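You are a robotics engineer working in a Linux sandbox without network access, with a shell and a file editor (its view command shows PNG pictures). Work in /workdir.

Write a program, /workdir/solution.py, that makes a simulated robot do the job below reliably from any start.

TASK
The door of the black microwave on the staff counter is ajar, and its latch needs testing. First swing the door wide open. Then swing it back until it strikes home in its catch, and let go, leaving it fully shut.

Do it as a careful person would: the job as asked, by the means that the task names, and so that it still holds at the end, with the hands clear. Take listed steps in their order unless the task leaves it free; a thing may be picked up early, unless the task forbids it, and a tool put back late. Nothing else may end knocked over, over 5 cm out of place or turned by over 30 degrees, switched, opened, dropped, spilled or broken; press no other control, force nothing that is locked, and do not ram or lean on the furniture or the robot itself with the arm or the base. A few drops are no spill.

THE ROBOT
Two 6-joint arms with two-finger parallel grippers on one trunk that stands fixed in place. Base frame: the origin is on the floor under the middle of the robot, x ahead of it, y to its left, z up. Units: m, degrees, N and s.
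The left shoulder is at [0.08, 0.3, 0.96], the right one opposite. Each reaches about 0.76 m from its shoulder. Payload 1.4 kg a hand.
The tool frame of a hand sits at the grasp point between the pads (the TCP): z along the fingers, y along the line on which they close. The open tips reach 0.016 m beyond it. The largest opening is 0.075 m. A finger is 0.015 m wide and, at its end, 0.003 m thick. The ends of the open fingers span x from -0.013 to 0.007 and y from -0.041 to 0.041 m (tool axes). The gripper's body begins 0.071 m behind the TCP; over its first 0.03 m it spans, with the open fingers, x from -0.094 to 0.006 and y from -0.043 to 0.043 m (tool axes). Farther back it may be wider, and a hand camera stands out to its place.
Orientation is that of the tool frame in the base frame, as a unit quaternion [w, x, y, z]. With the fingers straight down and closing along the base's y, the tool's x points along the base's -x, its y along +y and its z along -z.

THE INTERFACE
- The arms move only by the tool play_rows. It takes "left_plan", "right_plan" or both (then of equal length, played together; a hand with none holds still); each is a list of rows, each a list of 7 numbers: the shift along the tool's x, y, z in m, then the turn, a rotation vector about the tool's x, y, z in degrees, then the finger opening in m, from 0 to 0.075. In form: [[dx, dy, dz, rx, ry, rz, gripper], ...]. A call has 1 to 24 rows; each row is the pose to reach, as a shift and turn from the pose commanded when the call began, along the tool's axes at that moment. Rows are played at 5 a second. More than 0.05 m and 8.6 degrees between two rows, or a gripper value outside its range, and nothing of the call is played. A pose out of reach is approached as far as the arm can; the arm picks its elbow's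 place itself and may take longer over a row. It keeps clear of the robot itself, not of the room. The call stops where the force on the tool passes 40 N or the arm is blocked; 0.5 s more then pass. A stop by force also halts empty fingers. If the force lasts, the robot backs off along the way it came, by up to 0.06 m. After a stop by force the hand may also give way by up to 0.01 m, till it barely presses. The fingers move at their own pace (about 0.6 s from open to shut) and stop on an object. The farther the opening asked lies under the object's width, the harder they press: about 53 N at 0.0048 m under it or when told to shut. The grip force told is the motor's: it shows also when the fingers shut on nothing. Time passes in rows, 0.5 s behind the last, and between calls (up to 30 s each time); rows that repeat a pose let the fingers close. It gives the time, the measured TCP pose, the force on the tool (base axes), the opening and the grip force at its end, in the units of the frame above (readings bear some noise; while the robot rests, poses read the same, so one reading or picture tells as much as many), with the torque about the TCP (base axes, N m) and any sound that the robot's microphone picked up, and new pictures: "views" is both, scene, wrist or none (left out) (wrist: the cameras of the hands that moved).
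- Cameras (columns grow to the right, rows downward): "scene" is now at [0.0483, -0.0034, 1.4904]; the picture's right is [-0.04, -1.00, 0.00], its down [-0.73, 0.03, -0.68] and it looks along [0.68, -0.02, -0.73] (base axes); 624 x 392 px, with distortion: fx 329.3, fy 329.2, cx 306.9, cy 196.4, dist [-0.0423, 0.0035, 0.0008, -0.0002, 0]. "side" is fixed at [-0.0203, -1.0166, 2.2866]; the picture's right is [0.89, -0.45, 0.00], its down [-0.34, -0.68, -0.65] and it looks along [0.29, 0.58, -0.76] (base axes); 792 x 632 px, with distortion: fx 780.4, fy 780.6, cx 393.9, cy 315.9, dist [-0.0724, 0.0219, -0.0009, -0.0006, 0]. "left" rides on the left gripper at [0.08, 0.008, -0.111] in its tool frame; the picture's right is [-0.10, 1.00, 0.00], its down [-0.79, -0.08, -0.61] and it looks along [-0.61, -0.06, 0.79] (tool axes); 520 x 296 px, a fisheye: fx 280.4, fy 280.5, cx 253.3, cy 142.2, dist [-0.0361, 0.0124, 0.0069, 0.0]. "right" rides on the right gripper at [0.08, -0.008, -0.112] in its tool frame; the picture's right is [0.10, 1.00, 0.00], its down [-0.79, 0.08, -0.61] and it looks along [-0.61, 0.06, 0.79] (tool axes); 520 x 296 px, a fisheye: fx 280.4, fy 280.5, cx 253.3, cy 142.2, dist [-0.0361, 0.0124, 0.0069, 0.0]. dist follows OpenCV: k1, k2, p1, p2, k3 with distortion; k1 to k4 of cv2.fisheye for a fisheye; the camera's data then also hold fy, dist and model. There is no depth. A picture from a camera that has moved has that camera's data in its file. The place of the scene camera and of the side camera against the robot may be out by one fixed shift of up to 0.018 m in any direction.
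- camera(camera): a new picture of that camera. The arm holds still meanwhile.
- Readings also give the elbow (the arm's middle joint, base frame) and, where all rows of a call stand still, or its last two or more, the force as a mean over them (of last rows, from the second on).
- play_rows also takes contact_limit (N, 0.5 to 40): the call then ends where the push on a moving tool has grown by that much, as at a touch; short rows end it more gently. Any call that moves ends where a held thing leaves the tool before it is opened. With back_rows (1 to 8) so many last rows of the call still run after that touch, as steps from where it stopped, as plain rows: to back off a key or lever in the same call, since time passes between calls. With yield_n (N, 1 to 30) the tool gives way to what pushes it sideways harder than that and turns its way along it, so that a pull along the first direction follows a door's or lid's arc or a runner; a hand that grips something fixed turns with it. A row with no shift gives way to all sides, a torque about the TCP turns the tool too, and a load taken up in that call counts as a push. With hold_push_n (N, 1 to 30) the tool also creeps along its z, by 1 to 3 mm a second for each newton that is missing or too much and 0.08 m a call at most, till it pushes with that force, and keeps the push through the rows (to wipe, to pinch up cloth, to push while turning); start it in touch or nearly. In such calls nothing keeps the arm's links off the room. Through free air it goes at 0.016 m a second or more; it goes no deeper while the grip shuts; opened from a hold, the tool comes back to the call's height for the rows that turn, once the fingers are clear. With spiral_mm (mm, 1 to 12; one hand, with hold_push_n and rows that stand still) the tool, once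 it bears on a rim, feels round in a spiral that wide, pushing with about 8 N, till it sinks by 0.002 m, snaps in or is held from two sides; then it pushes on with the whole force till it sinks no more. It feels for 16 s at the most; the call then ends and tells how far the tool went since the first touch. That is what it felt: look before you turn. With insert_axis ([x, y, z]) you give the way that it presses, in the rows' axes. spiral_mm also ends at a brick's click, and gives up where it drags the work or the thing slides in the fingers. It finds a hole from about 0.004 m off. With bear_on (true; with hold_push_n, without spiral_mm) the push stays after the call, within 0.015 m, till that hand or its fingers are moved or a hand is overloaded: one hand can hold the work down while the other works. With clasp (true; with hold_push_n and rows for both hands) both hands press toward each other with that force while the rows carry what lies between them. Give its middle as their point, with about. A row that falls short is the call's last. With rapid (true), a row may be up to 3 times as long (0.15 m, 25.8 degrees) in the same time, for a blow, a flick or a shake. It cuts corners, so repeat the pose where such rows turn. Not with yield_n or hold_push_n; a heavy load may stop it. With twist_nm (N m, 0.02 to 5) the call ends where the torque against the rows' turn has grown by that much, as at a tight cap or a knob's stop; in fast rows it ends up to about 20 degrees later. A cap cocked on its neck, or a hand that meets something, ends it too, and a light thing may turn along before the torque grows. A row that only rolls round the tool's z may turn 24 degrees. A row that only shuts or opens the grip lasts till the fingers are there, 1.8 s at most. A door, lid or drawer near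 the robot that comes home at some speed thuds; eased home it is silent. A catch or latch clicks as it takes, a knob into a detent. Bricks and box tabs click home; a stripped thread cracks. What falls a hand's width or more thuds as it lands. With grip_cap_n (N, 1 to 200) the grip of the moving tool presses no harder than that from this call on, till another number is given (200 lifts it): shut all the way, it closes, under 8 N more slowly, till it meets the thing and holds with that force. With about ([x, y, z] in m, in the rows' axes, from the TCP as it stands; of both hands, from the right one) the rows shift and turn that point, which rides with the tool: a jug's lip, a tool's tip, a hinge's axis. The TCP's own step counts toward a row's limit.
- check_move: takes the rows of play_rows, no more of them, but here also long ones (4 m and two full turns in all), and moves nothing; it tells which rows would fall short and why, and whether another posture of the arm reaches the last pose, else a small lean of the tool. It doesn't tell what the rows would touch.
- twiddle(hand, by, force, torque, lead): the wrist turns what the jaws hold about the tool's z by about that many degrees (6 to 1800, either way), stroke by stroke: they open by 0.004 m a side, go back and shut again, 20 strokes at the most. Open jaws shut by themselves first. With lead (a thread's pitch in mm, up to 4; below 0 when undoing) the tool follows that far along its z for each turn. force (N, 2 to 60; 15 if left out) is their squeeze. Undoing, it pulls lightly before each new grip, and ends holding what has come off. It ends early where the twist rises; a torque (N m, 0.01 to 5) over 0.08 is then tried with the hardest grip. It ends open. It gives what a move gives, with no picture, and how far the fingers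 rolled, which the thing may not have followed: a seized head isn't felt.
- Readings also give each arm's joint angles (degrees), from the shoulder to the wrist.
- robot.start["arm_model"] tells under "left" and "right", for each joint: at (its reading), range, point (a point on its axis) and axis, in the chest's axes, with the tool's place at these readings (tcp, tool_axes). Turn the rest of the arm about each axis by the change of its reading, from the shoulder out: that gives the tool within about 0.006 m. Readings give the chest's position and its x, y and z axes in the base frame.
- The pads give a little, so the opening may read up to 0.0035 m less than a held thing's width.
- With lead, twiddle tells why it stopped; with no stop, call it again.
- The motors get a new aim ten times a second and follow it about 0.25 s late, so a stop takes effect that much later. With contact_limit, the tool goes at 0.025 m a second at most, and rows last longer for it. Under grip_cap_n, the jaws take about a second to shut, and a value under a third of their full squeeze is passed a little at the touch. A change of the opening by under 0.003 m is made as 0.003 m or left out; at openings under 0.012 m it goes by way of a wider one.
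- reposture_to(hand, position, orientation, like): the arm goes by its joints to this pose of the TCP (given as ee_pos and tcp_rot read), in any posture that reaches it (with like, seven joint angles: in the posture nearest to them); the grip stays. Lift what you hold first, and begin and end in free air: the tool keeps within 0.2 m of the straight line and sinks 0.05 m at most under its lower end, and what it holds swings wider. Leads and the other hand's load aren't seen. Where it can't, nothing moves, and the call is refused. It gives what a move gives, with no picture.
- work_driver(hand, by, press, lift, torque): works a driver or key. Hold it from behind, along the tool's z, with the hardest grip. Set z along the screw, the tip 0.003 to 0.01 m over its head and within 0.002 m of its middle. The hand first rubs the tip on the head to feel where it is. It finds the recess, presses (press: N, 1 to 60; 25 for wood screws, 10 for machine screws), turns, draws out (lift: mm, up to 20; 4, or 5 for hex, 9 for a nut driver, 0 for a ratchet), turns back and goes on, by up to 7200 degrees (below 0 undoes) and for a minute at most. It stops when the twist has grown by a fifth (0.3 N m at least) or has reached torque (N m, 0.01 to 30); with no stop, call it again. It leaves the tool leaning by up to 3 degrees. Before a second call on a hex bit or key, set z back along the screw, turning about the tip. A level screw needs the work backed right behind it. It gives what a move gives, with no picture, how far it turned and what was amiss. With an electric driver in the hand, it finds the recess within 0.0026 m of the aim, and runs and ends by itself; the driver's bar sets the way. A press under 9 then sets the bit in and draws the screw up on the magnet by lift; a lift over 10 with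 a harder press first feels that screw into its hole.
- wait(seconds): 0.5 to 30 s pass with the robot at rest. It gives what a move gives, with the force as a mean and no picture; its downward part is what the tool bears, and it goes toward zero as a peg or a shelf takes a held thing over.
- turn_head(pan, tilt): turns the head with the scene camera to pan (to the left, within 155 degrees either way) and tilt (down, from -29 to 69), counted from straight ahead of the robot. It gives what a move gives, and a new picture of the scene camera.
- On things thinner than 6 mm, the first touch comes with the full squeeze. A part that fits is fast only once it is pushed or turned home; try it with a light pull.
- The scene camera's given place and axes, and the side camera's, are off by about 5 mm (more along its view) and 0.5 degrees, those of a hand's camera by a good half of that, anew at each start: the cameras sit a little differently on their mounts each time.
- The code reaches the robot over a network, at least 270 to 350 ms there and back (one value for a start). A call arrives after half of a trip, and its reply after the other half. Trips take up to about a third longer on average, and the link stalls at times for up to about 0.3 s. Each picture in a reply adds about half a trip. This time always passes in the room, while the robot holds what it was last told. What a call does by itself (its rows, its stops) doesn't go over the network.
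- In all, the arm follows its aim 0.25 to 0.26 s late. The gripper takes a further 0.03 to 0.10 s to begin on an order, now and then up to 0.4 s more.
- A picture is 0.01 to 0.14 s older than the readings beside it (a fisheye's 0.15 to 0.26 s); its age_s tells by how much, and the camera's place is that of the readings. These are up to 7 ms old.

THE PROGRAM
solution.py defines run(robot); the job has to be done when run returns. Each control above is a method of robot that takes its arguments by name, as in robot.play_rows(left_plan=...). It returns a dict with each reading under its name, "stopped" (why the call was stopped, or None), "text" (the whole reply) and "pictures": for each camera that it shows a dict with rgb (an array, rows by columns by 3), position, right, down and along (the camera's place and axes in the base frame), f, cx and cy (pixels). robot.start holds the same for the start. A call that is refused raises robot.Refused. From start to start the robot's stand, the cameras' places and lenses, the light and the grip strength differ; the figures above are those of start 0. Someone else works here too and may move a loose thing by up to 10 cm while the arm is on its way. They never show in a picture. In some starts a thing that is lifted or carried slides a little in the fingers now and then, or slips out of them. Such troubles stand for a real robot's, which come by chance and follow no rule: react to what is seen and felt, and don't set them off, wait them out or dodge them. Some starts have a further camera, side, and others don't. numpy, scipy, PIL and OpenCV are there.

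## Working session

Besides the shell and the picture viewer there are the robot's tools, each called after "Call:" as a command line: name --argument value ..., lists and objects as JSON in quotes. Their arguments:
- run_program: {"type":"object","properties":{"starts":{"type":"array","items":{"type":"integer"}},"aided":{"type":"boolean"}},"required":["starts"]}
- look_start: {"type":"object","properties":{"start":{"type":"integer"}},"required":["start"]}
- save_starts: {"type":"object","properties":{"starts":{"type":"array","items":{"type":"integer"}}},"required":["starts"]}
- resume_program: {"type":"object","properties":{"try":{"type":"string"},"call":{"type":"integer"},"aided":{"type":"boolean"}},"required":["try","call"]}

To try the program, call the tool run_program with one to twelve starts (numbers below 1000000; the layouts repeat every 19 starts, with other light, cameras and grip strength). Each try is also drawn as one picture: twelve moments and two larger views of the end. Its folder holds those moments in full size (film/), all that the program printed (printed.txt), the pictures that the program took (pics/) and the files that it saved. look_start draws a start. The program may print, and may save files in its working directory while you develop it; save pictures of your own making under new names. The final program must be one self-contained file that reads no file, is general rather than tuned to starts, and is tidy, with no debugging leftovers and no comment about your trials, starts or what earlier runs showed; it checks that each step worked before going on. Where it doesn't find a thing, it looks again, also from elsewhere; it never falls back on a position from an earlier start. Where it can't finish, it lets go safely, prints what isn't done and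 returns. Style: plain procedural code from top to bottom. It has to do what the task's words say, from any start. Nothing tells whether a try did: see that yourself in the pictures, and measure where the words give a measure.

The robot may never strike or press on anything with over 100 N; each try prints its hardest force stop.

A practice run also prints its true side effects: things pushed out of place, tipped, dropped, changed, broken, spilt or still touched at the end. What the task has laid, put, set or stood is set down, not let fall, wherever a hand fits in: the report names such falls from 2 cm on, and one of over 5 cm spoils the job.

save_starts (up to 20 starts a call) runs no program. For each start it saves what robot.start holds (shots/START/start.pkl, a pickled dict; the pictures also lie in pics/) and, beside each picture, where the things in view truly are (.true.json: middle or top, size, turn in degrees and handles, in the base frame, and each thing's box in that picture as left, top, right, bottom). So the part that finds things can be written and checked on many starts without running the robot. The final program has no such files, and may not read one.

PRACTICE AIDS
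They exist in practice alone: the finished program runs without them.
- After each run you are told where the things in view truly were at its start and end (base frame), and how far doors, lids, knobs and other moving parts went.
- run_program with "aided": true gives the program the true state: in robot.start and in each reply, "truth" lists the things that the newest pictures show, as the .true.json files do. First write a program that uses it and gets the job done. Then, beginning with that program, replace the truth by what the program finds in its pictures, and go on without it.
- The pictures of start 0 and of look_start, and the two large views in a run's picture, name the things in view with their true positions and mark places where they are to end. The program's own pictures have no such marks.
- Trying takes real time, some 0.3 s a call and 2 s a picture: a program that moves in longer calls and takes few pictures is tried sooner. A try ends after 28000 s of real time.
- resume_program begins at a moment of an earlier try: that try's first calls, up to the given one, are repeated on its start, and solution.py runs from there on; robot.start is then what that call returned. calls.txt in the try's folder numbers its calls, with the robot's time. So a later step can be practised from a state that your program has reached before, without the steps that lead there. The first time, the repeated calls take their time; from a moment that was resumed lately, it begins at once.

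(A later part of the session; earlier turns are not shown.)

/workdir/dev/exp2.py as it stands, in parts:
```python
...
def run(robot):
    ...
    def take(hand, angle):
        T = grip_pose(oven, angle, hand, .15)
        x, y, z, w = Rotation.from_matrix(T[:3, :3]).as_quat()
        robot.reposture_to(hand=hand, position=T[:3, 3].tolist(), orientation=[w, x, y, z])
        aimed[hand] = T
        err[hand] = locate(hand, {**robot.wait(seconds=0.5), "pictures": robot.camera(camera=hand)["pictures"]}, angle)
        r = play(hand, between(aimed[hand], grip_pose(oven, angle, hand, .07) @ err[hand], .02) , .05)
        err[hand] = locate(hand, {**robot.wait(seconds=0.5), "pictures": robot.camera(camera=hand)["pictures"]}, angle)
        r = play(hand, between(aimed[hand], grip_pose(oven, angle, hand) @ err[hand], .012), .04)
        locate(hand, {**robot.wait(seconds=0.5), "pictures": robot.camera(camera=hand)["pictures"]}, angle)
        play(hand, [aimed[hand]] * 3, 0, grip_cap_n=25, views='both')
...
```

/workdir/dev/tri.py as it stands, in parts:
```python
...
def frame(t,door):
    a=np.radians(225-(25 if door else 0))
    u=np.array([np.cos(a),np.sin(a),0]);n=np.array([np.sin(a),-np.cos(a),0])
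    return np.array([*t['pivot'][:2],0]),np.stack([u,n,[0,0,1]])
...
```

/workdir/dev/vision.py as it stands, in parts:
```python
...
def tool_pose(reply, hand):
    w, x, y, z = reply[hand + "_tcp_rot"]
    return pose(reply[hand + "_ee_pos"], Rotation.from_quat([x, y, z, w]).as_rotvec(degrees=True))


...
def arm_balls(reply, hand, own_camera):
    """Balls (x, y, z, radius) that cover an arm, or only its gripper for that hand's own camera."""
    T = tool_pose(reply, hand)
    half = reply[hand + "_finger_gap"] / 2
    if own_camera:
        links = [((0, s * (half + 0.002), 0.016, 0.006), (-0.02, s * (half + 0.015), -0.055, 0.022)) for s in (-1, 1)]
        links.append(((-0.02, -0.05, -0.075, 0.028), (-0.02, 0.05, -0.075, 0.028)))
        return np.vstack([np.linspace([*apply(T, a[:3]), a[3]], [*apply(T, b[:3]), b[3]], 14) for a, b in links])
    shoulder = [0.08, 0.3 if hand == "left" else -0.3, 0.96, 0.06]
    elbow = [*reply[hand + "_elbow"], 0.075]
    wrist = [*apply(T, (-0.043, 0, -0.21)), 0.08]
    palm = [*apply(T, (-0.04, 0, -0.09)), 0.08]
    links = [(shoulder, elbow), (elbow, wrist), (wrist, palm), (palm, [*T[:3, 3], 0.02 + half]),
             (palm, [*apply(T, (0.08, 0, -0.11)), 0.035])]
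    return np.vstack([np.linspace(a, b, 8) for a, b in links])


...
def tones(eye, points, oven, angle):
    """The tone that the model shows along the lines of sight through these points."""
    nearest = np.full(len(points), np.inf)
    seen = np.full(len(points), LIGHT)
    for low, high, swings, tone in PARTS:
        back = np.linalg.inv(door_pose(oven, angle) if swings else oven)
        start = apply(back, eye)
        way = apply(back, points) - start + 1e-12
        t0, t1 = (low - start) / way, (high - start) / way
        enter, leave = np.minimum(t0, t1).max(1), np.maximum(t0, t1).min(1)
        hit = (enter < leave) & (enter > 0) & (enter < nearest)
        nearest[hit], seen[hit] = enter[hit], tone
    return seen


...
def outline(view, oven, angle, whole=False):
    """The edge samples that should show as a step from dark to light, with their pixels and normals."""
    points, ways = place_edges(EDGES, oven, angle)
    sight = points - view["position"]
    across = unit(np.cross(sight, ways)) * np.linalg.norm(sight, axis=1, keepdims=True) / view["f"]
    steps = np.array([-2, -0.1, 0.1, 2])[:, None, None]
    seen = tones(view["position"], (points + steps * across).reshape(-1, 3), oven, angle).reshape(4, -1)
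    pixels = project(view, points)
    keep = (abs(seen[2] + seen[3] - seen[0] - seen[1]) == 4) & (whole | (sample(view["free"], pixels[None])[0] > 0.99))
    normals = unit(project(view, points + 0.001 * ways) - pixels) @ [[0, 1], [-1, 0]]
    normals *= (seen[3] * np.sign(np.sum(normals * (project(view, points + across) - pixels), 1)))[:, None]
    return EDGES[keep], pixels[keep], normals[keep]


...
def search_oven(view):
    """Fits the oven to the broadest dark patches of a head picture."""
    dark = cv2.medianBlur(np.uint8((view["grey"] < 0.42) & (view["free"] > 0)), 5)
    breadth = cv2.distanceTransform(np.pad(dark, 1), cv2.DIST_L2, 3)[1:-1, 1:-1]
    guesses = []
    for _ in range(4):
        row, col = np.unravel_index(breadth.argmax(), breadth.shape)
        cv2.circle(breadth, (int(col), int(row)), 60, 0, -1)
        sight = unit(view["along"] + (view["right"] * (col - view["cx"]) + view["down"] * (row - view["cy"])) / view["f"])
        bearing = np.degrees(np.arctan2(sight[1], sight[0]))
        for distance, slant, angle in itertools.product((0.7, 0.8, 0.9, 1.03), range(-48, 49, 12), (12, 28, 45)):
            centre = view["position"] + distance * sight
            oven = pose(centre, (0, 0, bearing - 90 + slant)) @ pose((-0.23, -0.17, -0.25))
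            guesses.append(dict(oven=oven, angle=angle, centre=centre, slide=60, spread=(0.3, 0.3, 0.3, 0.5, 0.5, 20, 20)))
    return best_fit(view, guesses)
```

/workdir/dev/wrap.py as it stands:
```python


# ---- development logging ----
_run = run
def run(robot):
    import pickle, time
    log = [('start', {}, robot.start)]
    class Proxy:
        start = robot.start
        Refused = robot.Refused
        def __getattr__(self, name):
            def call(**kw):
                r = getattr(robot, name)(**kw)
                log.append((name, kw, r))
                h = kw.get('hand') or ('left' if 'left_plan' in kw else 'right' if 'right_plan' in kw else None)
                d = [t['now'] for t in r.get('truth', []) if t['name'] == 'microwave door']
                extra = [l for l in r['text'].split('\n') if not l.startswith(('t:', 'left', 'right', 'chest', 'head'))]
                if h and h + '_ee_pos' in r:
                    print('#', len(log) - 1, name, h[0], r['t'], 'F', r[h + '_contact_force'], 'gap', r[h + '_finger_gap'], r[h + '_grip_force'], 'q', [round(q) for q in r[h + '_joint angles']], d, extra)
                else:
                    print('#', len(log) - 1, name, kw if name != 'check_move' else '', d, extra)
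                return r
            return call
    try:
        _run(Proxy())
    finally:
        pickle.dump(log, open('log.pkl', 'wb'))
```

```bash
cd /workdir/dev; cat > main.py <<'EOF'
"""Swings a microwave's door wide open by its handle, then back until it strikes home in its catch.

A box model of the oven is fitted to the edges in the head camera's picture, which gives the oven's
place and the door's angle. The same fit in a wrist camera's picture tells where that hand truly is.
The hand grips the bar and follows its arc; where it runs out of reach, the other hand takes over.
Lengths are in metres, angles in degrees, and poses are 4 x 4 matrices in the base frame.
"""
import itertools

import cv2
import numpy as np
from scipy.spatial.transform import Rotation

# The oven's frame: origin at the foot of the hinge, x along the front toward the dials, y inward, z up.
# Each part is a box: low corner, high corner, whether it swings with the door, and its tone in a picture.
DARK, LIGHT, MIXED = -1, 1, 0
DOOR = ((0.0010, 0.0005, 0.000), (0.3425, 0.0265, 0.2495), True, DARK)
PANEL = ((0.3465, 0.0005, 0.000), (0.4535, 0.0340, 0.2495), False, DARK)
MOUTH = ((0.0200, 0.0335, 0.004), (0.3465, 0.0350, 0.2375), False, LIGHT)
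CASE = ((0.0010, 0.0340, -0.008), (0.4535, 0.3545, 0.2505), False, DARK)
HANDLE = ((0.3090, -0.0470, 0.035), (0.3250, -0.0300, 0.2070), True, MIXED)
BAR = (0.317, -0.0385, 0.113)  # the point of the handle's bar that is gripped

WIDE, WIDE_ENOUGH = 96.0, 92.0  # door angles, short of the hinge's stop
RUN_UP = 15.0                   # door angle from which the door is struck home
SHUT = 1.5                      # the most that a shut door measures in a picture
STRIKE_STEP = 5.5               # door angle per row of the strike
GRIP_DEPTH = 0.008              # how far the TCP goes past the bar
GRIP_FORCE = 25                 # N: firm, yet the round bar can turn between the pads
OPENING = 0.04
STAND_OFF = 0.15
SHOULDERS = {"left": np.array([0.06, 0.3, 0.96]), "right": np.array([0.06, -0.3, 0.96])}


# ---------------------------------------------------------------- geometry

def pose(position=(0, 0, 0), turn=(0, 0, 0)):
    """A pose from a position and a rotation vector."""
    T = np.eye(4)
    T[:3, :3] = Rotation.from_rotvec(np.array(turn, float), degrees=True).as_matrix()
    T[:3, 3] = position
    return T


def turn_of(T):
    return Rotation.from_matrix(T[:3, :3]).as_rotvec(degrees=True)


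def apply(T, points):
    return np.asarray(points, float) @ T[:3, :3].T + T[:3, 3]


def unit(v):
    return v / (np.linalg.norm(v, axis=-1, keepdims=True) + 1e-12)


def bearing(v):
    return np.degrees(np.arctan2(v[1], v[0]))


def tool_pose(reply, hand):
    w, x, y, z = reply[hand + "_tcp_rot"]
    return pose(reply[hand + "_ee_pos"], Rotation.from_quat([x, y, z, w]).as_rotvec(degrees=True))


def door_pose(oven, angle):
    return oven @ pose(turn=(0, 0, -angle))


def grip_pose(oven, angle):
    """The tool holding the bar with level fingers, which point more along the door the wider it stands."""
    slant = np.clip(angle + 10, 35, 82)
    return door_pose(oven, angle) @ pose(BAR, (0, 0, 90 + slant)) @ pose(turn=(0, 90, 0)) @ pose((0, 0, GRIP_DEPTH))


def backed(grip, distance):
    """The tool drawn back from a grip, curving round the door's free edge and still pointing at the bar."""
    return grip @ pose((0, 0, -GRIP_DEPTH), (-130 * distance, 0, 0)) @ pose((0, 0, GRIP_DEPTH - distance))


def between(a, b, step):
    """Poses on the straight way from a to b, at most step and 6 degrees apart."""
    shift, turn = b[:3, 3] - a[:3, 3], turn_of(np.linalg.inv(a) @ b)
    n = int(max(np.linalg.norm(shift) / step, np.linalg.norm(turn) / 6)) + 1
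    return [pose(shift * k / n) @ a @ pose(turn=turn * k / n) for k in range(1, n + 1)]


def spare_reach(hand, T):
    """How far a level tool pose lies inside the arm's stretch and the wrist's sideways range."""
    wrist = apply(T, (-0.043, 0, -0.167)) - SHOULDERS[hand]
    sideways = abs((bearing(T[:3, 2]) - bearing(wrist) + 180) % 360 - 180)
    stretch = np.hypot(np.linalg.norm(wrist[:2]) - 0.094, wrist[2])
    return min(0.516 - stretch, 0.167 * np.radians(88 - sideways))


# ---------------------------------------------------------------- fitting the oven to a picture

def project(view, points):
    """The pixels at which points show; those behind the camera land outside the picture."""
    rel = np.asarray(points, float) - view["position"]
    x, y, z = rel @ view["right"], rel @ view["down"], rel @ view["along"]
    k = view["dist"]
    r = np.hypot(x, y) + 1e-12
    off = np.arctan2(r, z)
    if view["model"] == "fisheye":
        s = off * (1 + k[0] * off ** 2 + k[1] * off ** 4 + k[2] * off ** 6 + k[3] * off ** 8) / r
        a, b = x * s, y * s
    else:
        x, y = np.array([x, y]) * np.tan(np.minimum(off, 1.15)) / r
        r2 = x * x + y * y
        s = 1 + k[0] * r2 + k[1] * r2 ** 2 + k[4] * r2 ** 3
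        a = x * s + 2 * k[2] * x * y + k[3] * (r2 + 2 * x * x)
        b = y * s + 2 * k[3] * x * y + k[2] * (r2 + 2 * y * y)
    return np.stack([view["cx"] + view["f"] * a, view["cy"] + view["fy"] * b], -1)


def arm_balls(reply, hand, own_camera):
    """Balls (x, y, z, radius) that cover an arm, or only its gripper for that hand's own camera."""
    T = tool_pose(reply, hand)
    half = reply[hand + "_finger_gap"] / 2

    def ball(x, y, z, radius):
        return [*apply(T, (x, y, z)), radius]

    if own_camera:
        links = [(ball(0, s * (half + 0.002), 0.016, 0.006), ball(-0.02, s * (half + 0.015), -0.055, 0.022))
                 for s in (-1, 1)]
        links.append((ball(-0.02, -0.05, -0.075, 0.028), ball(-0.02, 0.05, -0.075, 0.028)))
    else:
        elbow = [*reply[hand + "_elbow"], 0.075]
        wrist, palm = ball(-0.043, 0, -0.21, 0.08), ball(-0.04, 0, -0.09, 0.08)
        links = [([*SHOULDERS[hand], 0.06], elbow), (elbow, wrist), (wrist, palm),
                 (palm, ball(0, 0, 0, 0.02 + half)), (palm, ball(0.08, 0, -0.11, 0.035))]
    return np.vstack([np.linspace(a, b, 12) for a, b in links])


def make_view(reply, camera):
    """A picture with its grey levels, the pixels that the robot leaves free and its edges in 16 directions."""
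    view = dict(reply["pictures"][camera])
    grey = cv2.GaussianBlur(np.asarray(view["rgb"], np.float32).mean(2), (0, 0), 0.8)
    grey /= np.percentile(grey, 90) + 1
    free = np.ones(grey.shape, np.float32)
    ring = np.radians(np.arange(0, 360, 30))[:, None]
    for hand in SHOULDERS:
        for *centre, radius in arm_balls(reply, hand, hand == camera):
            sight = np.subtract(centre, view["position"])
            if unit(sight) @ view["along"] > 0.3:
                a = unit(np.cross(sight, view["down"]))
                rim = centre + radius * (np.cos(ring) * a + np.sin(ring) * unit(np.cross(sight, a)))
                cv2.fillPoly(free, [project(view, rim).round().astype(np.int32)], 0)
    gy, gx = np.gradient(cv2.GaussianBlur(np.log(grey + 0.05), (0, 0), 1))
    strength = np.clip(np.hypot(gx, gy) / 0.08 - 0.25, 0, 1) * free * (cv2.erode(grey, np.ones((5, 5))) < 0.55)
    layers = [cv2.blur(strength * (np.cos(np.arctan2(gy, gx) - k * np.pi / 8) > 0.95), (3, 3)) for k in range(16)]
    layers = np.array([cv2.GaussianBlur(cv2.dilate(layer, np.ones((7, 7))), (0, 0), 2) for layer in layers])
    view.update(grey=grey, free=free, layers=np.pad((layers - layers.mean(0)) * free, ((0, 0), (1, 1), (1, 1))))
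    return view


def edge_samples():
    """Points along the boxes' edges, each with its edge's direction and whether it swings with the door."""
    samples = []
    for part in (DOOR, PANEL, MOUTH, CASE):
        low, high, swings, _ = part
        for a, b in itertools.combinations(np.array(list(itertools.product(*zip(low, high)))), 2):
            in_shadow = part is CASE and min(a[2], b[2]) < high[2]
            if np.count_nonzero(b - a) == 1 and not in_shadow:
                n = int(np.linalg.norm(b - a) / 0.008)
                samples += [[*(a + (b - a) * (i + 0.5) / n), *unit(b - a), swings] for i in range(n)]
    return np.array(samples)


EDGES = edge_samples()


def place_edges(edges, oven, angle):
    """The points and directions of edge samples in the base frame."""
    door, swings = door_pose(oven, angle), edges[:, 6:7] > 0
    return (np.where(swings, apply(door, edges[:, :3]), apply(oven, edges[:, :3])),
            np.where(swings, edges[:, 3:6] @ door[:3, :3].T, edges[:, 3:6] @ oven[:3, :3].T))


def tones(eye, points, oven, angle):
    """The tone that the model shows along the lines of sight through these points."""
    nearest = np.full(len(points), np.inf)
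    seen = np.full(len(points), LIGHT)
    for low, high, swings, tone in (DOOR, PANEL, MOUTH, CASE, HANDLE):
        back = np.linalg.inv(door_pose(oven, angle) if swings else oven)
        start = apply(back, eye)
        way = apply(back, points) - start + 1e-12
        t0, t1 = (low - start) / way, (high - start) / way
        enter, leave = np.minimum(t0, t1).max(1), np.maximum(t0, t1).min(1)
        hit = (enter < leave) & (enter > 0) & (enter < nearest)
        nearest[hit], seen[hit] = enter[hit], tone
    return seen


def sample(image, pixels):
    pixels = pixels.astype(np.float32)
    return cv2.remap(image, pixels[..., 0], pixels[..., 1], cv2.INTER_LINEAR)


def outline(view, oven, angle, whole=False):
    """The edge samples that should show as a step from dark to light, with their pixels and normals."""
    points, ways = place_edges(EDGES, oven, angle)
    sight = points - view["position"]
    across = unit(np.cross(sight, ways)) * np.linalg.norm(sight, axis=1, keepdims=True) / view["f"]
    beside = points + np.array([-2, -0.1, 0.1, 2])[:, None, None] * across
    seen = tones(view["position"], beside.reshape(-1, 3), oven, angle).reshape(4, -1)
    pixels = project(view, points)
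    normals = unit(project(view, points + 0.001 * ways) - pixels) @ [[0, 1], [-1, 0]]
    normals *= (seen[3] * np.sign(np.sum(normals * (project(view, points + across) - pixels), 1)))[:, None]
    keep = abs(seen[2] + seen[3] - seen[0] - seen[1]) == 4
    if not whole:
        keep &= sample(view["free"], pixels[None])[0] > 0.99
    return EDGES[keep], pixels[keep], normals[keep]


def find_steps(view, pixels, normals, reach):
    """For each pixel, the best step from dark to light within reach along its normal: offset and strength."""
    offsets = np.arange(-reach - 2, reach + 2.1, 0.5)
    lines = pixels[:, None] + offsets[:, None] * normals[:, None]
    grey, free = sample(view["grey"], lines), sample(view["free"], lines)
    dark, light, slope = grey[:, :-8], grey[:, 8:], grey[:, 5:-3] - grey[:, 3:-5]
    peak = (slope >= np.roll(slope, 1, 1)) & (slope >= np.roll(slope, -1, 1))
    peak[:, [0, -1]] = False
    strength = np.clip((light - dark) / (light + dark + 0.1) / 0.25, 0, 1) * np.clip((0.7 - dark) / 0.25, 0, 1)
    strength *= peak * (free[:, :-8] > 0.99) * (free[:, 8:] > 0.99)
    best = np.argmax(strength * np.exp(-0.5 * (offsets[4:-4] / reach) ** 2), 1)
    return offsets[4:-4][best], strength[np.arange(len(best)), best]


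def agreement(view, oven, angle):
    """How well the picture bears out each sample of the outline (0 to 1), and which belong to the door."""
    edges, pixels, normals = outline(view, oven, angle)
    if not len(edges):
        return np.zeros(1), np.ones(1, bool)
    offsets, strength = find_steps(view, pixels, normals, 2)
    return np.minimum(2 * strength, 1) * (abs(offsets) <= 1), edges[:, 6] > 0


def nudged(guess, change):
    """A guess's oven and door angle after a change: a shift, a turn about its centre and a swing."""
    centre = guess["centre"]
    return pose(centre + change[:3], change[3:6]) @ pose(-centre) @ guess["oven"], guess["angle"] + change[6]


def solve(view, guess, change, edges, normals, offsets, weights, reach):
    """The change, kept within the guess's spread, that best moves edge samples along their normals."""
    probes = np.diag([1e-4] * 3 + [0.01] * 4)
    pixels = np.array([project(view, place_edges(edges, *nudged(guess, change + d))[0]) for d in (0, *probes)])
    J = np.sum((pixels[1:] - pixels[0]) * normals, 2).T / probes.diagonal()
    prior = np.array(guess["spread"], float) ** -2
    step = np.zeros(7)
    for scale in (reach, reach / 2, reach / 4):
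        w = weights / (1 + ((offsets - J @ step) / scale) ** 2) ** 2 / (2 * reach)
        step = np.linalg.solve(J.T * w @ J + np.diag(prior), J.T * w @ offsets - prior * change)
    return change + step


def slide(view, guess):
    """Slides a guess's outline over the picture to where it lies best on edges: score and change."""
    edges, pixels, normals = outline(view, guess["oven"], guess["angle"], whole=True)
    shifts = np.array(list(itertools.product(range(-guess["slide"], guess["slide"] + 1, 4), repeat=2)))
    limits = np.add(view["grey"].shape[::-1], 1)
    cols, rows = np.clip(pixels.round().astype(int) + shifts[:, None] + 1, 0, limits).T
    ways = np.round(bearing(normals.T) / 22.5).astype(int) % 16
    scores = view["layers"][ways[:, None], rows, cols].sum(0)
    return scores.max(), solve(view, guess, np.zeros(7), edges, normals, normals @ shifts[scores.argmax()], 1, 100)


def settle(view, guess, change, reaches):
    """Draws the outline onto the picture's edges, looking less far each time: score and change."""
    for reach in reaches:
        edges, pixels, normals = outline(view, *nudged(guess, change))
        if len(edges):
            change = solve(view, guess, change, edges, normals, *find_steps(view, pixels, normals, reach), reach)
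    return np.sum(agreement(view, *nudged(guess, change))[0] - 0.3), change


def best_fit(view, guesses, least_samples):
    """The oven's pose and the door's angle that fit the picture best, or None if it doesn't bear them out."""
    fits = [(*slide(view, guess), guess) for guess in guesses]
    for kept, reaches in ((16, (12, 12, 10, 8, 6, 4, 3)), (4, (6, 4, 4, 3, 2, 2))):
        fits = sorted(fits, key=lambda fit: -fit[0])[:kept]
        fits = [(*settle(view, guess, change, reaches), guess) for _, change, guess in fits]
    _, change, guess = max(fits, key=lambda fit: fit[0])
    oven, angle = nudged(guess, change)
    agrees, of_door = agreement(view, oven, angle)
    if agrees.sum() < least_samples or agrees.mean() < 0.65 or agrees[of_door].sum() < max(12, of_door.sum() / 2):
        return None
    return oven, angle


# ---------------------------------------------------------------- looking

def look(job, camera):
    """A view from a camera, taken with the robot at rest."""
    job["reply"] = job["robot"].wait(seconds=0.5)
    return make_view({**job["reply"], "pictures": job["robot"].camera(camera=camera)["pictures"]}, camera)


def search_picture(view):
    """Fits the oven to the broadest dark patches of a head picture."""
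    dark = cv2.medianBlur(np.uint8((view["grey"] < 0.42) & (view["free"] > 0)), 5)
    breadth = cv2.distanceTransform(np.pad(dark, 1), cv2.DIST_L2, 3)[1:-1, 1:-1]
    guesses = []
    for _ in range(4):
        row, col = np.unravel_index(breadth.argmax(), breadth.shape)
        cv2.circle(breadth, (int(col), int(row)), 60, 0, -1)
        sight = unit(view["f"] * view["along"] + (col - view["cx"]) * view["right"] + (row - view["cy"]) * view["down"])
        for distance, slant, angle in itertools.product((0.7, 0.8, 0.9, 1.03), range(-48, 49, 12), (12, 28, 45, 80)):
            centre = view["position"] + distance * sight
            oven = pose(centre, (0, 0, bearing(sight) - 90 + slant)) @ pose((-0.23, -0.17, -0.25))
            guesses.append(dict(oven=oven, angle=angle, centre=centre, slide=60,
                                spread=(0.3, 0.3, 0.3, 0.5, 0.5, 20, 20)))
    return best_fit(view, guesses, 120)


def find_oven(job):
    """Finds the oven, looking about if need be, and leaves the head facing the door's sweep."""
    robot = job["robot"]
    for head in (None, (0, 40), (-25, 40), (25, 40), (0, 25), (-60, 40), (60, 40)):
        view = make_view(robot.turn_head(pan=head[0], tilt=head[1]), "scene") if head else look(job, "scene")
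        found = search_picture(view)
        if not found:
            continue
        oven, angle = found
        way = apply(oven, (0.2, -0.1, 0.1)) - view["position"]
        tilt = np.clip(bearing((np.linalg.norm(way[:2]), -way[2])), -29, 69)
        robot.turn_head(pan=float(bearing(way)), tilt=float(tilt))
        guess = dict(oven=oven, angle=angle, centre=oven[:3, 3], slide=12, spread=(0.03, 0.03, 0.03, 0.5, 0.5, 3, 3))
        found = best_fit(look(job, "scene"), [guess], 120)
        if found:
            job["oven"], job["angle"] = found
            return
    raise RuntimeError("the microwave was not found")


def see_door(job):
    """The door's angle in a new head picture, or None."""
    guesses = [dict(oven=job["oven"], angle=angle, centre=job["oven"][:3, 3], slide=0,
                    spread=(0.002, 0.002, 0.002, 0.2, 0.2, 0.2, 5)) for angle in range(0, 103, 2)]
    found = best_fit(look(job, "scene"), guesses, 60)
    return found[1] if found else None


def measure_door(job):
    """Measures the door's angle, with both hands off the door."""
    job["angle"] = see_door(job)
    if job["angle"] is None:
        find_oven(job)


def locate_hand(job, hand, roughly_known):
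    """Finds from the wrist picture how the hand's reading differs from its true pose; True if it could."""
    view = look(job, hand)
    read = tool_pose(job["reply"], hand)
    if roughly_known:
        fixes, reach, spread = [job["fix"][hand]], 16, (0.008, 0.008, 0.008, 1.5, 1.5, 1.5, 0.7)
    else:
        fixes = [pose((0, 0, depth), (0, 0, roll)) for depth in (-0.025, 0, 0.025) for roll in (-4, 0, 4)]
        reach, spread = 88, (0.02, 0.02, 0.02, 4, 4, 4, 0.7)
    guesses = [dict(oven=read @ fix @ np.linalg.inv(read) @ job["oven"], angle=job["angle"], centre=read[:3, 3],
                    slide=reach, spread=spread) for fix in fixes]
    found = best_fit(view, guesses, 40)
    if not found:
        return False
    fix = np.linalg.inv(read) @ found[0] @ np.linalg.inv(job["oven"]) @ read
    if np.linalg.norm(fix[:3, 3]) > 0.08 or np.linalg.norm(turn_of(fix)) > 13:
        return False
    job["fix"][hand], job["angle"] = fix, found[1]
    return True


# ---------------------------------------------------------------- moving

def play(job, hand, path, opening, **options):
    """Moves a hand through poses given as its readings would show them; False if it was stopped."""
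    for first in range(0, len(path), 24):
        part = path[first:first + 24]
        steps = np.linalg.inv(job["aimed"][hand]) @ np.array(part)
        rows = [[*step[:3, 3].tolist(), *turn_of(step).tolist(), opening] for step in steps]
        job["reply"] = job["robot"].play_rows(**{hand + "_plan": rows}, **options)
        if job["reply"]["stopped"]:
            job["aimed"][hand] = tool_pose(job["reply"], hand)
            return False
        job["aimed"][hand] = part[-1]
    return True


def travel(job, hand, goal):
    """Moves a hand straight through free air and leaves it commanded to exactly that pose."""
    if not play(job, hand, between(job["aimed"][hand], goal, 0.03), OPENING):
        return False
    x, y, z, w = Rotation.from_matrix(goal[:3, :3]).as_quat().tolist()
    job["reply"] = job["robot"].reposture_to(hand=hand, position=goal[:3, 3].tolist(), orientation=[w, x, y, z],
                                             like=list(job["reply"][hand + "_joint angles"]))
    return not job["reply"]["stopped"]


def aim_at(job, hand, angle, distance=0.0):
    """The reading at which the hand truly holds the bar of a door at this angle, or stands back from it."""
    return backed(grip_pose(job["oven"], angle), distance) @ job["fix"][hand]


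def holds_bar(job):
    return 0.005 < job["reply"][job["hand"] + "_finger_gap"] < 0.017


def let_go(job):
    """Takes the strain off the bar, opens the fingers, draws the hand out and puts it back to rest."""
    hand, job["hand"] = job["hand"], None
    if hand is None:
        return
    if job["at_bar"]:
        job["at_bar"] = False
        if job["reply"][hand + "_finger_gap"] < 0.017:
            play(job, hand, between(job["aimed"][hand], tool_pose(job["reply"], hand), 0.01), 0)
        play(job, hand, [job["aimed"][hand]] * 2, OPENING)
        grip = job["aimed"][hand] @ np.linalg.inv(job["fix"][hand])
        path = [backed(grip, d) @ job["fix"][hand] for d in np.linspace(0, STAND_OFF, 13)[1:]]
        if not play(job, hand, path, OPENING):
            raise RuntimeError("the hand could not be drawn away from the door")
    play(job, hand, between(job["aimed"][hand], job["rest"][hand], 0.03), OPENING)


def reach_for_bar(job, hand, viewpoint):
    """Brings the open fingers round the bar, guided by the wrist camera; True if they got there."""
    if not (travel(job, hand, aim_at(job, hand, job["angle"], STAND_OFF) @ viewpoint)
            and locate_hand(job, hand, False)):
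        return False
    if not (play(job, hand, between(job["aimed"][hand], aim_at(job, hand, job["angle"], 0.06), 0.02), OPENING)
            and locate_hand(job, hand, True)):
        return False
    job["at_bar"] = True
    if not play(job, hand, between(job["aimed"][hand], aim_at(job, hand, job["angle"]), 0.01), OPENING):
        return False
    locate_hand(job, hand, True)
    return play(job, hand, between(job["aimed"][hand], aim_at(job, hand, job["angle"]), 0.01), OPENING)


def take_handle(job, hand):
    """Grips the bar with this hand, after the other has let go; each new attempt looks from elsewhere."""
    for viewpoint in (pose(), pose((0, 0, -0.02), (0, 12, 0)), pose((-0.03, 0, 0), (0, 18, 0))):
        if job["hand"]:
            let_go(job)
            measure_door(job)
        job["hand"] = hand
        if reach_for_bar(job, hand, viewpoint):
            play(job, hand, [job["aimed"][hand]] * 2, 0, grip_cap_n=GRIP_FORCE)
            if holds_bar(job):
                job["planned"] = job["angle"]
                return
    raise RuntimeError("the handle could not be gripped")


def arc(job, goal, step):
    """Poses that carry the bar from the planned angle to the goal."""
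    n = int(abs(goal - job["planned"]) / step) + 1
    return [aim_at(job, job["hand"], angle) for angle in np.linspace(job["planned"], goal, n + 1)[1:]]


def follow_arc(job, goal):
    """Swings the held door in stretches, giving way along the door after each; False if stopped or slipped."""
    hand = job["hand"]
    for angle in np.linspace(job["planned"], goal, int(abs(goal - job["planned"]) / 18) + 2)[1:]:
        if not (play(job, hand, arc(job, angle, 2.5), 0) and holds_bar(job)):
            return False
        job["planned"] = angle
        along = door_pose(job["oven"], angle)[:3, 0]
        strain = (tool_pose(job["reply"], hand) - job["aimed"][hand])[:3, 3] @ along
        job["fix"][hand] = np.linalg.inv(grip_pose(job["oven"], angle)) @ pose(strain * along) @ job["aimed"][hand]
    return True


def farthest(job, hand, start, goal):
    """The door angle nearest to the goal to which this hand can carry the bar from start."""
    reached = start
    if hand == job["hand"] or spare_reach(hand, aim_at(job, hand, start, STAND_OFF)) > 0.005:
        for angle in np.linspace(start, goal, 60):
            if spare_reach(hand, aim_at(job, hand, angle)) < 0.008:
                break
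            reached = angle
    return reached


# ---------------------------------------------------------------- the job

def swing_door(job, goal, least, most):
    """Swings the door toward the goal until it is seen between the least and the most angle."""
    for _ in range(6):
        hand = min(SHOULDERS, key=lambda h: (abs(farthest(job, h, job["angle"], goal) - goal), h != job["hand"]))
        if hand != job["hand"]:
            take_handle(job, hand)
        if follow_arc(job, farthest(job, hand, job["planned"], goal + job["planned"] - job["angle"])):
            seen = see_door(job)
            job["angle"] = job["planned"] if seen is None else seen
        else:
            let_go(job)
            measure_door(job)
        if least <= job["angle"] <= most:
            return
    raise RuntimeError(f"the door could not be swung to {goal:.0f} degrees")


def strike_home(job):
    """Swings the door briskly into its catch and lets go; the catch must click and the door look shut."""
    hand = max(SHOULDERS, key=lambda h: spare_reach(h, aim_at(job, h, 0)))
    for follow_through in (2.2, 1.6, 3.0):
        if hand != job["hand"]:
            take_handle(job, hand)
        clicked = False
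        if job["planned"] > RUN_UP - 5 or follow_arc(job, RUN_UP):
            path = arc(job, -follow_through, STRIKE_STEP)
            play(job, hand, path + path[-1:], 0)
            clicked = "click" in job["reply"]["text"]
        let_go(job)
        measure_door(job)
        if clicked and job["angle"] < SHUT:
            return
    raise RuntimeError("the door does not stay shut" if clicked else "the catch was not heard to take")


def run(robot):
    aimed = {hand: tool_pose(robot.start, hand) for hand in SHOULDERS}
    job = dict(
        robot=robot,
        reply=robot.start,                              # the newest readings
        aimed=aimed,                                    # each hand's commanded pose
        rest={hand: pose((0, 0, 0.03)) @ aimed[hand] for hand in SHOULDERS},
        fix={hand: pose() for hand in SHOULDERS},       # a hand reads as its true pose @ fix
        hand=None,                                      # the hand that is away from its rest
        at_bar=False,                                   # whether its fingers are round the bar
        oven=None,
        angle=None,                                     # the door's angle as last seen
        planned=None,                                   # the door angle that the holding hand is aimed at
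    )
    undone = "the door was not swung wide open, and it is not shut"
    try:
        find_oven(job)
        swing_door(job, WIDE, WIDE_ENOUGH, 180)
        print(f"The door stands wide open at {job['angle']:.0f} degrees.")
        undone = "the door is not known to be shut in its catch"
        swing_door(job, RUN_UP, -180, RUN_UP + 4)
        strike_home(job)
        print("The door has clicked home and is shut; the hands are clear.")
    except (RuntimeError, robot.Refused) as trouble:
        print(f"Not done: {undone} ({trouble}).")
        try:
            let_go(job)
        except (RuntimeError, robot.Refused) as further:
            print(f"The hand is not back at rest ({further}).")
EOF
cat >> wrap.py <<'EOF'
_best_fit = best_fit
def best_fit(view, guesses, least):
    found = _best_fit(view, guesses, least)
    if found:
        ok, d = agreement(view, *found)
        print('   fit angle %.2f n %d mean %.2f door %d %.2f' % (found[1], len(ok), ok.mean(), d.sum(), ok[d].mean()))
    else:
        print('   fit FAILED')
    return found
_locate_hand = locate_hand
def locate_hand(job, hand, known):
    ok = _locate_hand(job, hand, known)
    f = job['fix'][hand]; true = tool_pose(job['reply'], hand) @ np.linalg.inv(f)
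    print('   locate', ok, (f[:3, 3] * 1000).round(1), turn_of(f).round(1), 'bar', (apply(np.linalg.inv(true) @ door_pose(job['oven'], job['angle']), BAR) * 1000).round(1))
    return ok
_play = play
def play(job, hand, path, opening, **kw):
    ok = _play(job, hand, path, opening, **kw)
    D = np.linalg.inv(path[-1]) @ tool_pose(job['reply'], hand)
    print('      dev', (D[:3, 3] * 1000).round(1), turn_of(D).round(1), 'spare %.3f' % spare_reach(hand, path[-1]), 'planned', job['planned'] and round(job['planned'], 1))
    return ok
EOF
cat > t_reach.py <<'EOF'
import main as M, kin, numpy as np
for piv in kin.LAY:
    oven=M.pose([*piv,.922],(0,0,225));print(piv)
    for hand,cases in (('left',[(25,.15),(25,.06),(25,0),(50,0),(72,0),(96,0),(96,.06),(96,.15),(15,0),(15,.15),(0,0)]),('right',[(19,.15),(15,.15),(15,.06),(15,0),(19,0),(25,0),(-2,0),(0,.15)])):
        for a,d in cases:
            T=M.backed(M.grip_pose(oven,a),d);q,e=kin.ik(hand,T[:3,3],T[:3,:3])
            print('  ',hand,a,d,T[:3,3].round(3),round(M.bearing(T[:3,2])),q.round(0),round(e,1),'spare',round(M.spare_reach(hand,T),3))
EOF
python3 t_reach.py
```

```text
(0.82, -0.088)
   left 25 0.15 [ 0.372 -0.122  1.035] -15 [ 68.  21. 113. -44. 143.   0.] 0.0 spare 0.103
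   left 25 0.06 [ 0.463 -0.136  1.035] -27 [ 55.  28. 103. -41. 118.   0.] 0.0 spare 0.15
   left 25 0 [ 0.516 -0.165  1.035] -35 [ 49.  37.  88. -35. 104.   0.] 0.0 spare 0.105
   left 50 0 [ 0.514 -0.027  1.035] -35 [ 36.  18. 117. -45.  91.   0.] 0.0 spare 0.195
   left 72 0 [0.562 0.086 1.035] -35 [ 18.  17. 119. -46.  73.   0.] 0.0 spare 0.203
   left 96 0 [0.655 0.176 1.035] -59 [ -2.  42.  80. -32.  29.   0.] 0.0 spare 0.078
   left 96 0.06 [0.618 0.223 1.035] -51 [ -7.  31.  98. -39.  32.   0.] 0.0 spare 0.088
   left 96 0.15 [0.541 0.273 1.035] -39 [-13.  12. 125. -47.  38.   0.] 0.0 spare 0.104
   left 15 0 [ 0.533 -0.217  1.035] -25 [ 54.  52.  62. -24. 119.   0.] 0.0 spare 0.045
   left 15 0.15 [ 0.385 -0.2    1.035] -5 [ 72.  42.  80. -32. 156.  -0.] 0.0 spare 0.063
   left 0 0 [ 0.577 -0.286  1.035] -10 [ 57.  79.  14.  -6. 133.  -1.] 55.8 spare -0.061
   right 19 0.15 [ 0.378 -0.169  1.035] -9 [ 46. -20. 154. -45. 145.   0.] 0.0 spare 0.095
   right 15 0.15 [ 0.385 -0.2    1.035] -5 [ 36. -27. 158. -41. 132.   0.] 0.0 spare 0.135
   right 15 0.06 [ 0.477 -0.198  1.035] -17 [ 30.  -0. 139. -49. 138.   0.] 0.0 spare 0.117
   right 15 0 [ 0.533 -0.217  1.035] -25 [ 25.  12. 126. -47. 140.   0.] 0.0 spare 0.109
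   right 19 0 [ 0.525 -0.196  1.035] -29 [ 30.  14. 123. -47. 149.   0.] 0.0 spare 0.084
   right 25 0 [ 0.516 -0.165  1.035] -35 [ 36.  19. 116. -45. 161.   0.] 0.0 spare 0.05
   right -2 0 [ 0.584 -0.295  1.035] -8 [  5.  12. 125. -47. 103.   0.] 0.0 spare 0.22
   right 0 0.15 [ 0.429 -0.308  1.035] 10 [-10. -24. 157. -43.  71.   0.] 0.0 spare 0.2
(0.856, 0.018)
   left 25 0.15 [ 0.408 -0.016  1.035] -15 [ 55.   6. 132. -48. 130.   0.] 0.0 spare 0.14
   left 25 0.06 [ 0.499 -0.03   1.035] -27 [ 41.  17. 118. -46. 104.   0.] 0.0 spare 0.201
   left 25 0 [ 0.552 -0.059  1.035] -35 [ 37.  28. 103. -41.  92.   0.] 0.0 spare 0.149
   left 50 0 [0.55  0.079 1.035] -35 [ 19.  15. 121. -46.  74.   0.] 0.0 spare 0.211
   left 72 0 [0.598 0.192 1.035] -35 [  2.  20. 114. -45.  57.   0.] 0.0 spare 0.16
   left 96 0 [0.691 0.282 1.035] -59 [-13.  55.  57. -22.  18.   0.] 0.0 spare 0.037
   left 96 0.06 [0.654 0.329 1.035] -51 [-18.  43.  78. -31.  21.   0.] 0.0 spare 0.055
   left 96 0.15 [0.577 0.379 1.035] -39 [-25.  26. 106. -42.  25.   0.] 0.0 spare 0.067
   left 15 0 [ 0.569 -0.111  1.035] -25 [ 43.  38.  86. -34. 108.   0.] 0.0 spare 0.099
   left 15 0.15 [ 0.421 -0.094  1.035] -5 [ 63.  25. 108. -42. 147.   0.] 0.0 spare 0.09
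   left 0 0 [ 0.613 -0.18   1.035] -10 [ 49.  74.  19.  -3. 129.   0.] 0.0 spare 0.001
   right 19 0.15 [ 0.414 -0.063  1.035] -9 [ 54.   5. 133. -49. 154.   0.] 0.0 spare 0.07
   right 15 0.15 [ 0.421 -0.094  1.035] -5 [ 49.  -1. 140. -49. 144.   0.] 0.0 spare 0.098
   right 15 0.06 [ 0.513 -0.092  1.035] -17 [ 41.  18. 117. -45. 148.   0.] 0.0 spare 0.086
   right 15 0 [ 0.569 -0.111  1.035] -25 [ 36.  28. 103. -41. 151.   0.] 0.0 spare 0.079
   right 19 0 [ 0.561 -0.09   1.035] -29 [ 39.  31.  98. -39. 158.   0.] 0.0 spare 0.057
   right 25 0 [ 0.552 -0.059  1.035] -35 [ 43.  37.  88. -35. 168.   0.] 0.0 spare 0.028
   right -2 0 [ 0.62  -0.189  1.035] -8 [ 19.  23. 110. -43. 117.   0.] 0.0 spare 0.173
   right 0 0.15 [ 0.465 -0.202  1.035] 10 [ 16. -12. 149. -47.  97.   0.] 0.0 spare 0.237
(0.82, -0.017)
   left 25 0.15 [ 0.372 -0.051  1.035] -15 [ 64.   9. 129. -48. 138.   0.] 0.0 spare 0.116
   left 25 0.06 [ 0.463 -0.065  1.035] -27 [ 49.  17. 119. -46. 111.   0.] 0.0 spare 0.194
   left 25 0 [ 0.516 -0.094  1.035] -35 [ 43.  27. 104. -41.  98.   0.] 0.0 spare 0.154
   left 50 0 [0.514 0.044 1.035] -35 [ 27.  11. 126. -47.  82.   0.] 0.0 spare 0.229
   left 72 0 [0.562 0.157 1.035] -35 [  7.  14. 123. -47.  62.   0.] 0.0 spare 0.176
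   left 96 0 [0.655 0.247 1.035] -59 [-10.  43.  77. -31.  21.   0.] 0.0 spare 0.055
   left 96 0.06 [0.618 0.294 1.035] -51 [-15.  33.  94. -37.  24.   0.] 0.0 spare 0.063
   left 96 0.15 [0.541 0.344 1.035] -39 [-23.  17. 119. -46.  27.   0.] 0.0 spare 0.074
   left 15 0 [ 0.533 -0.146  1.035] -25 [ 49.  39.  86. -34. 114.   0.] 0.0 spare 0.099
   left 15 0.15 [ 0.385 -0.129  1.035] -5 [ 69.  28. 103. -41. 153.  -0.] 0.0 spare 0.072
   left 0 0 [ 0.577 -0.215  1.035] -10 [ 54.  77.  14.  -1. 134.  -0.] 4.0 spare -0.004
   right 19 0.15 [ 0.378 -0.098  1.035] -9 [ 56.  -5. 144. -49. 156.   0.] 0.0 spare 0.065
   right 15 0.15 [ 0.385 -0.129  1.035] -5 [ 50. -13. 150. -47. 145.   0.] 0.0 spare 0.095
   right 15 0.06 [ 0.477 -0.127  1.035] -17 [ 41.   8. 130. -48. 148.   0.] 0.0 spare 0.087
   right 15 0 [ 0.533 -0.146  1.035] -25 [ 35.  19. 117. -45. 150.   0.] 0.0 spare 0.082
   right 19 0 [ 0.525 -0.125  1.035] -29 [ 39.  22. 112. -44. 158.   0.] 0.0 spare 0.059
   right 25 0 [ 0.516 -0.094  1.035] -35 [ 43.  27. 104. -41. 168.   0.] 0.0 spare 0.028
   right -2 0 [ 0.584 -0.224  1.035] -8 [ 15.  15. 122. -47. 113.   0.] 0.0 spare 0.188
   right 0 0.15 [ 0.429 -0.237  1.035] 10 [ 10. -24. 157. -43.  90.   0.] 0.0 spare 0.256
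```

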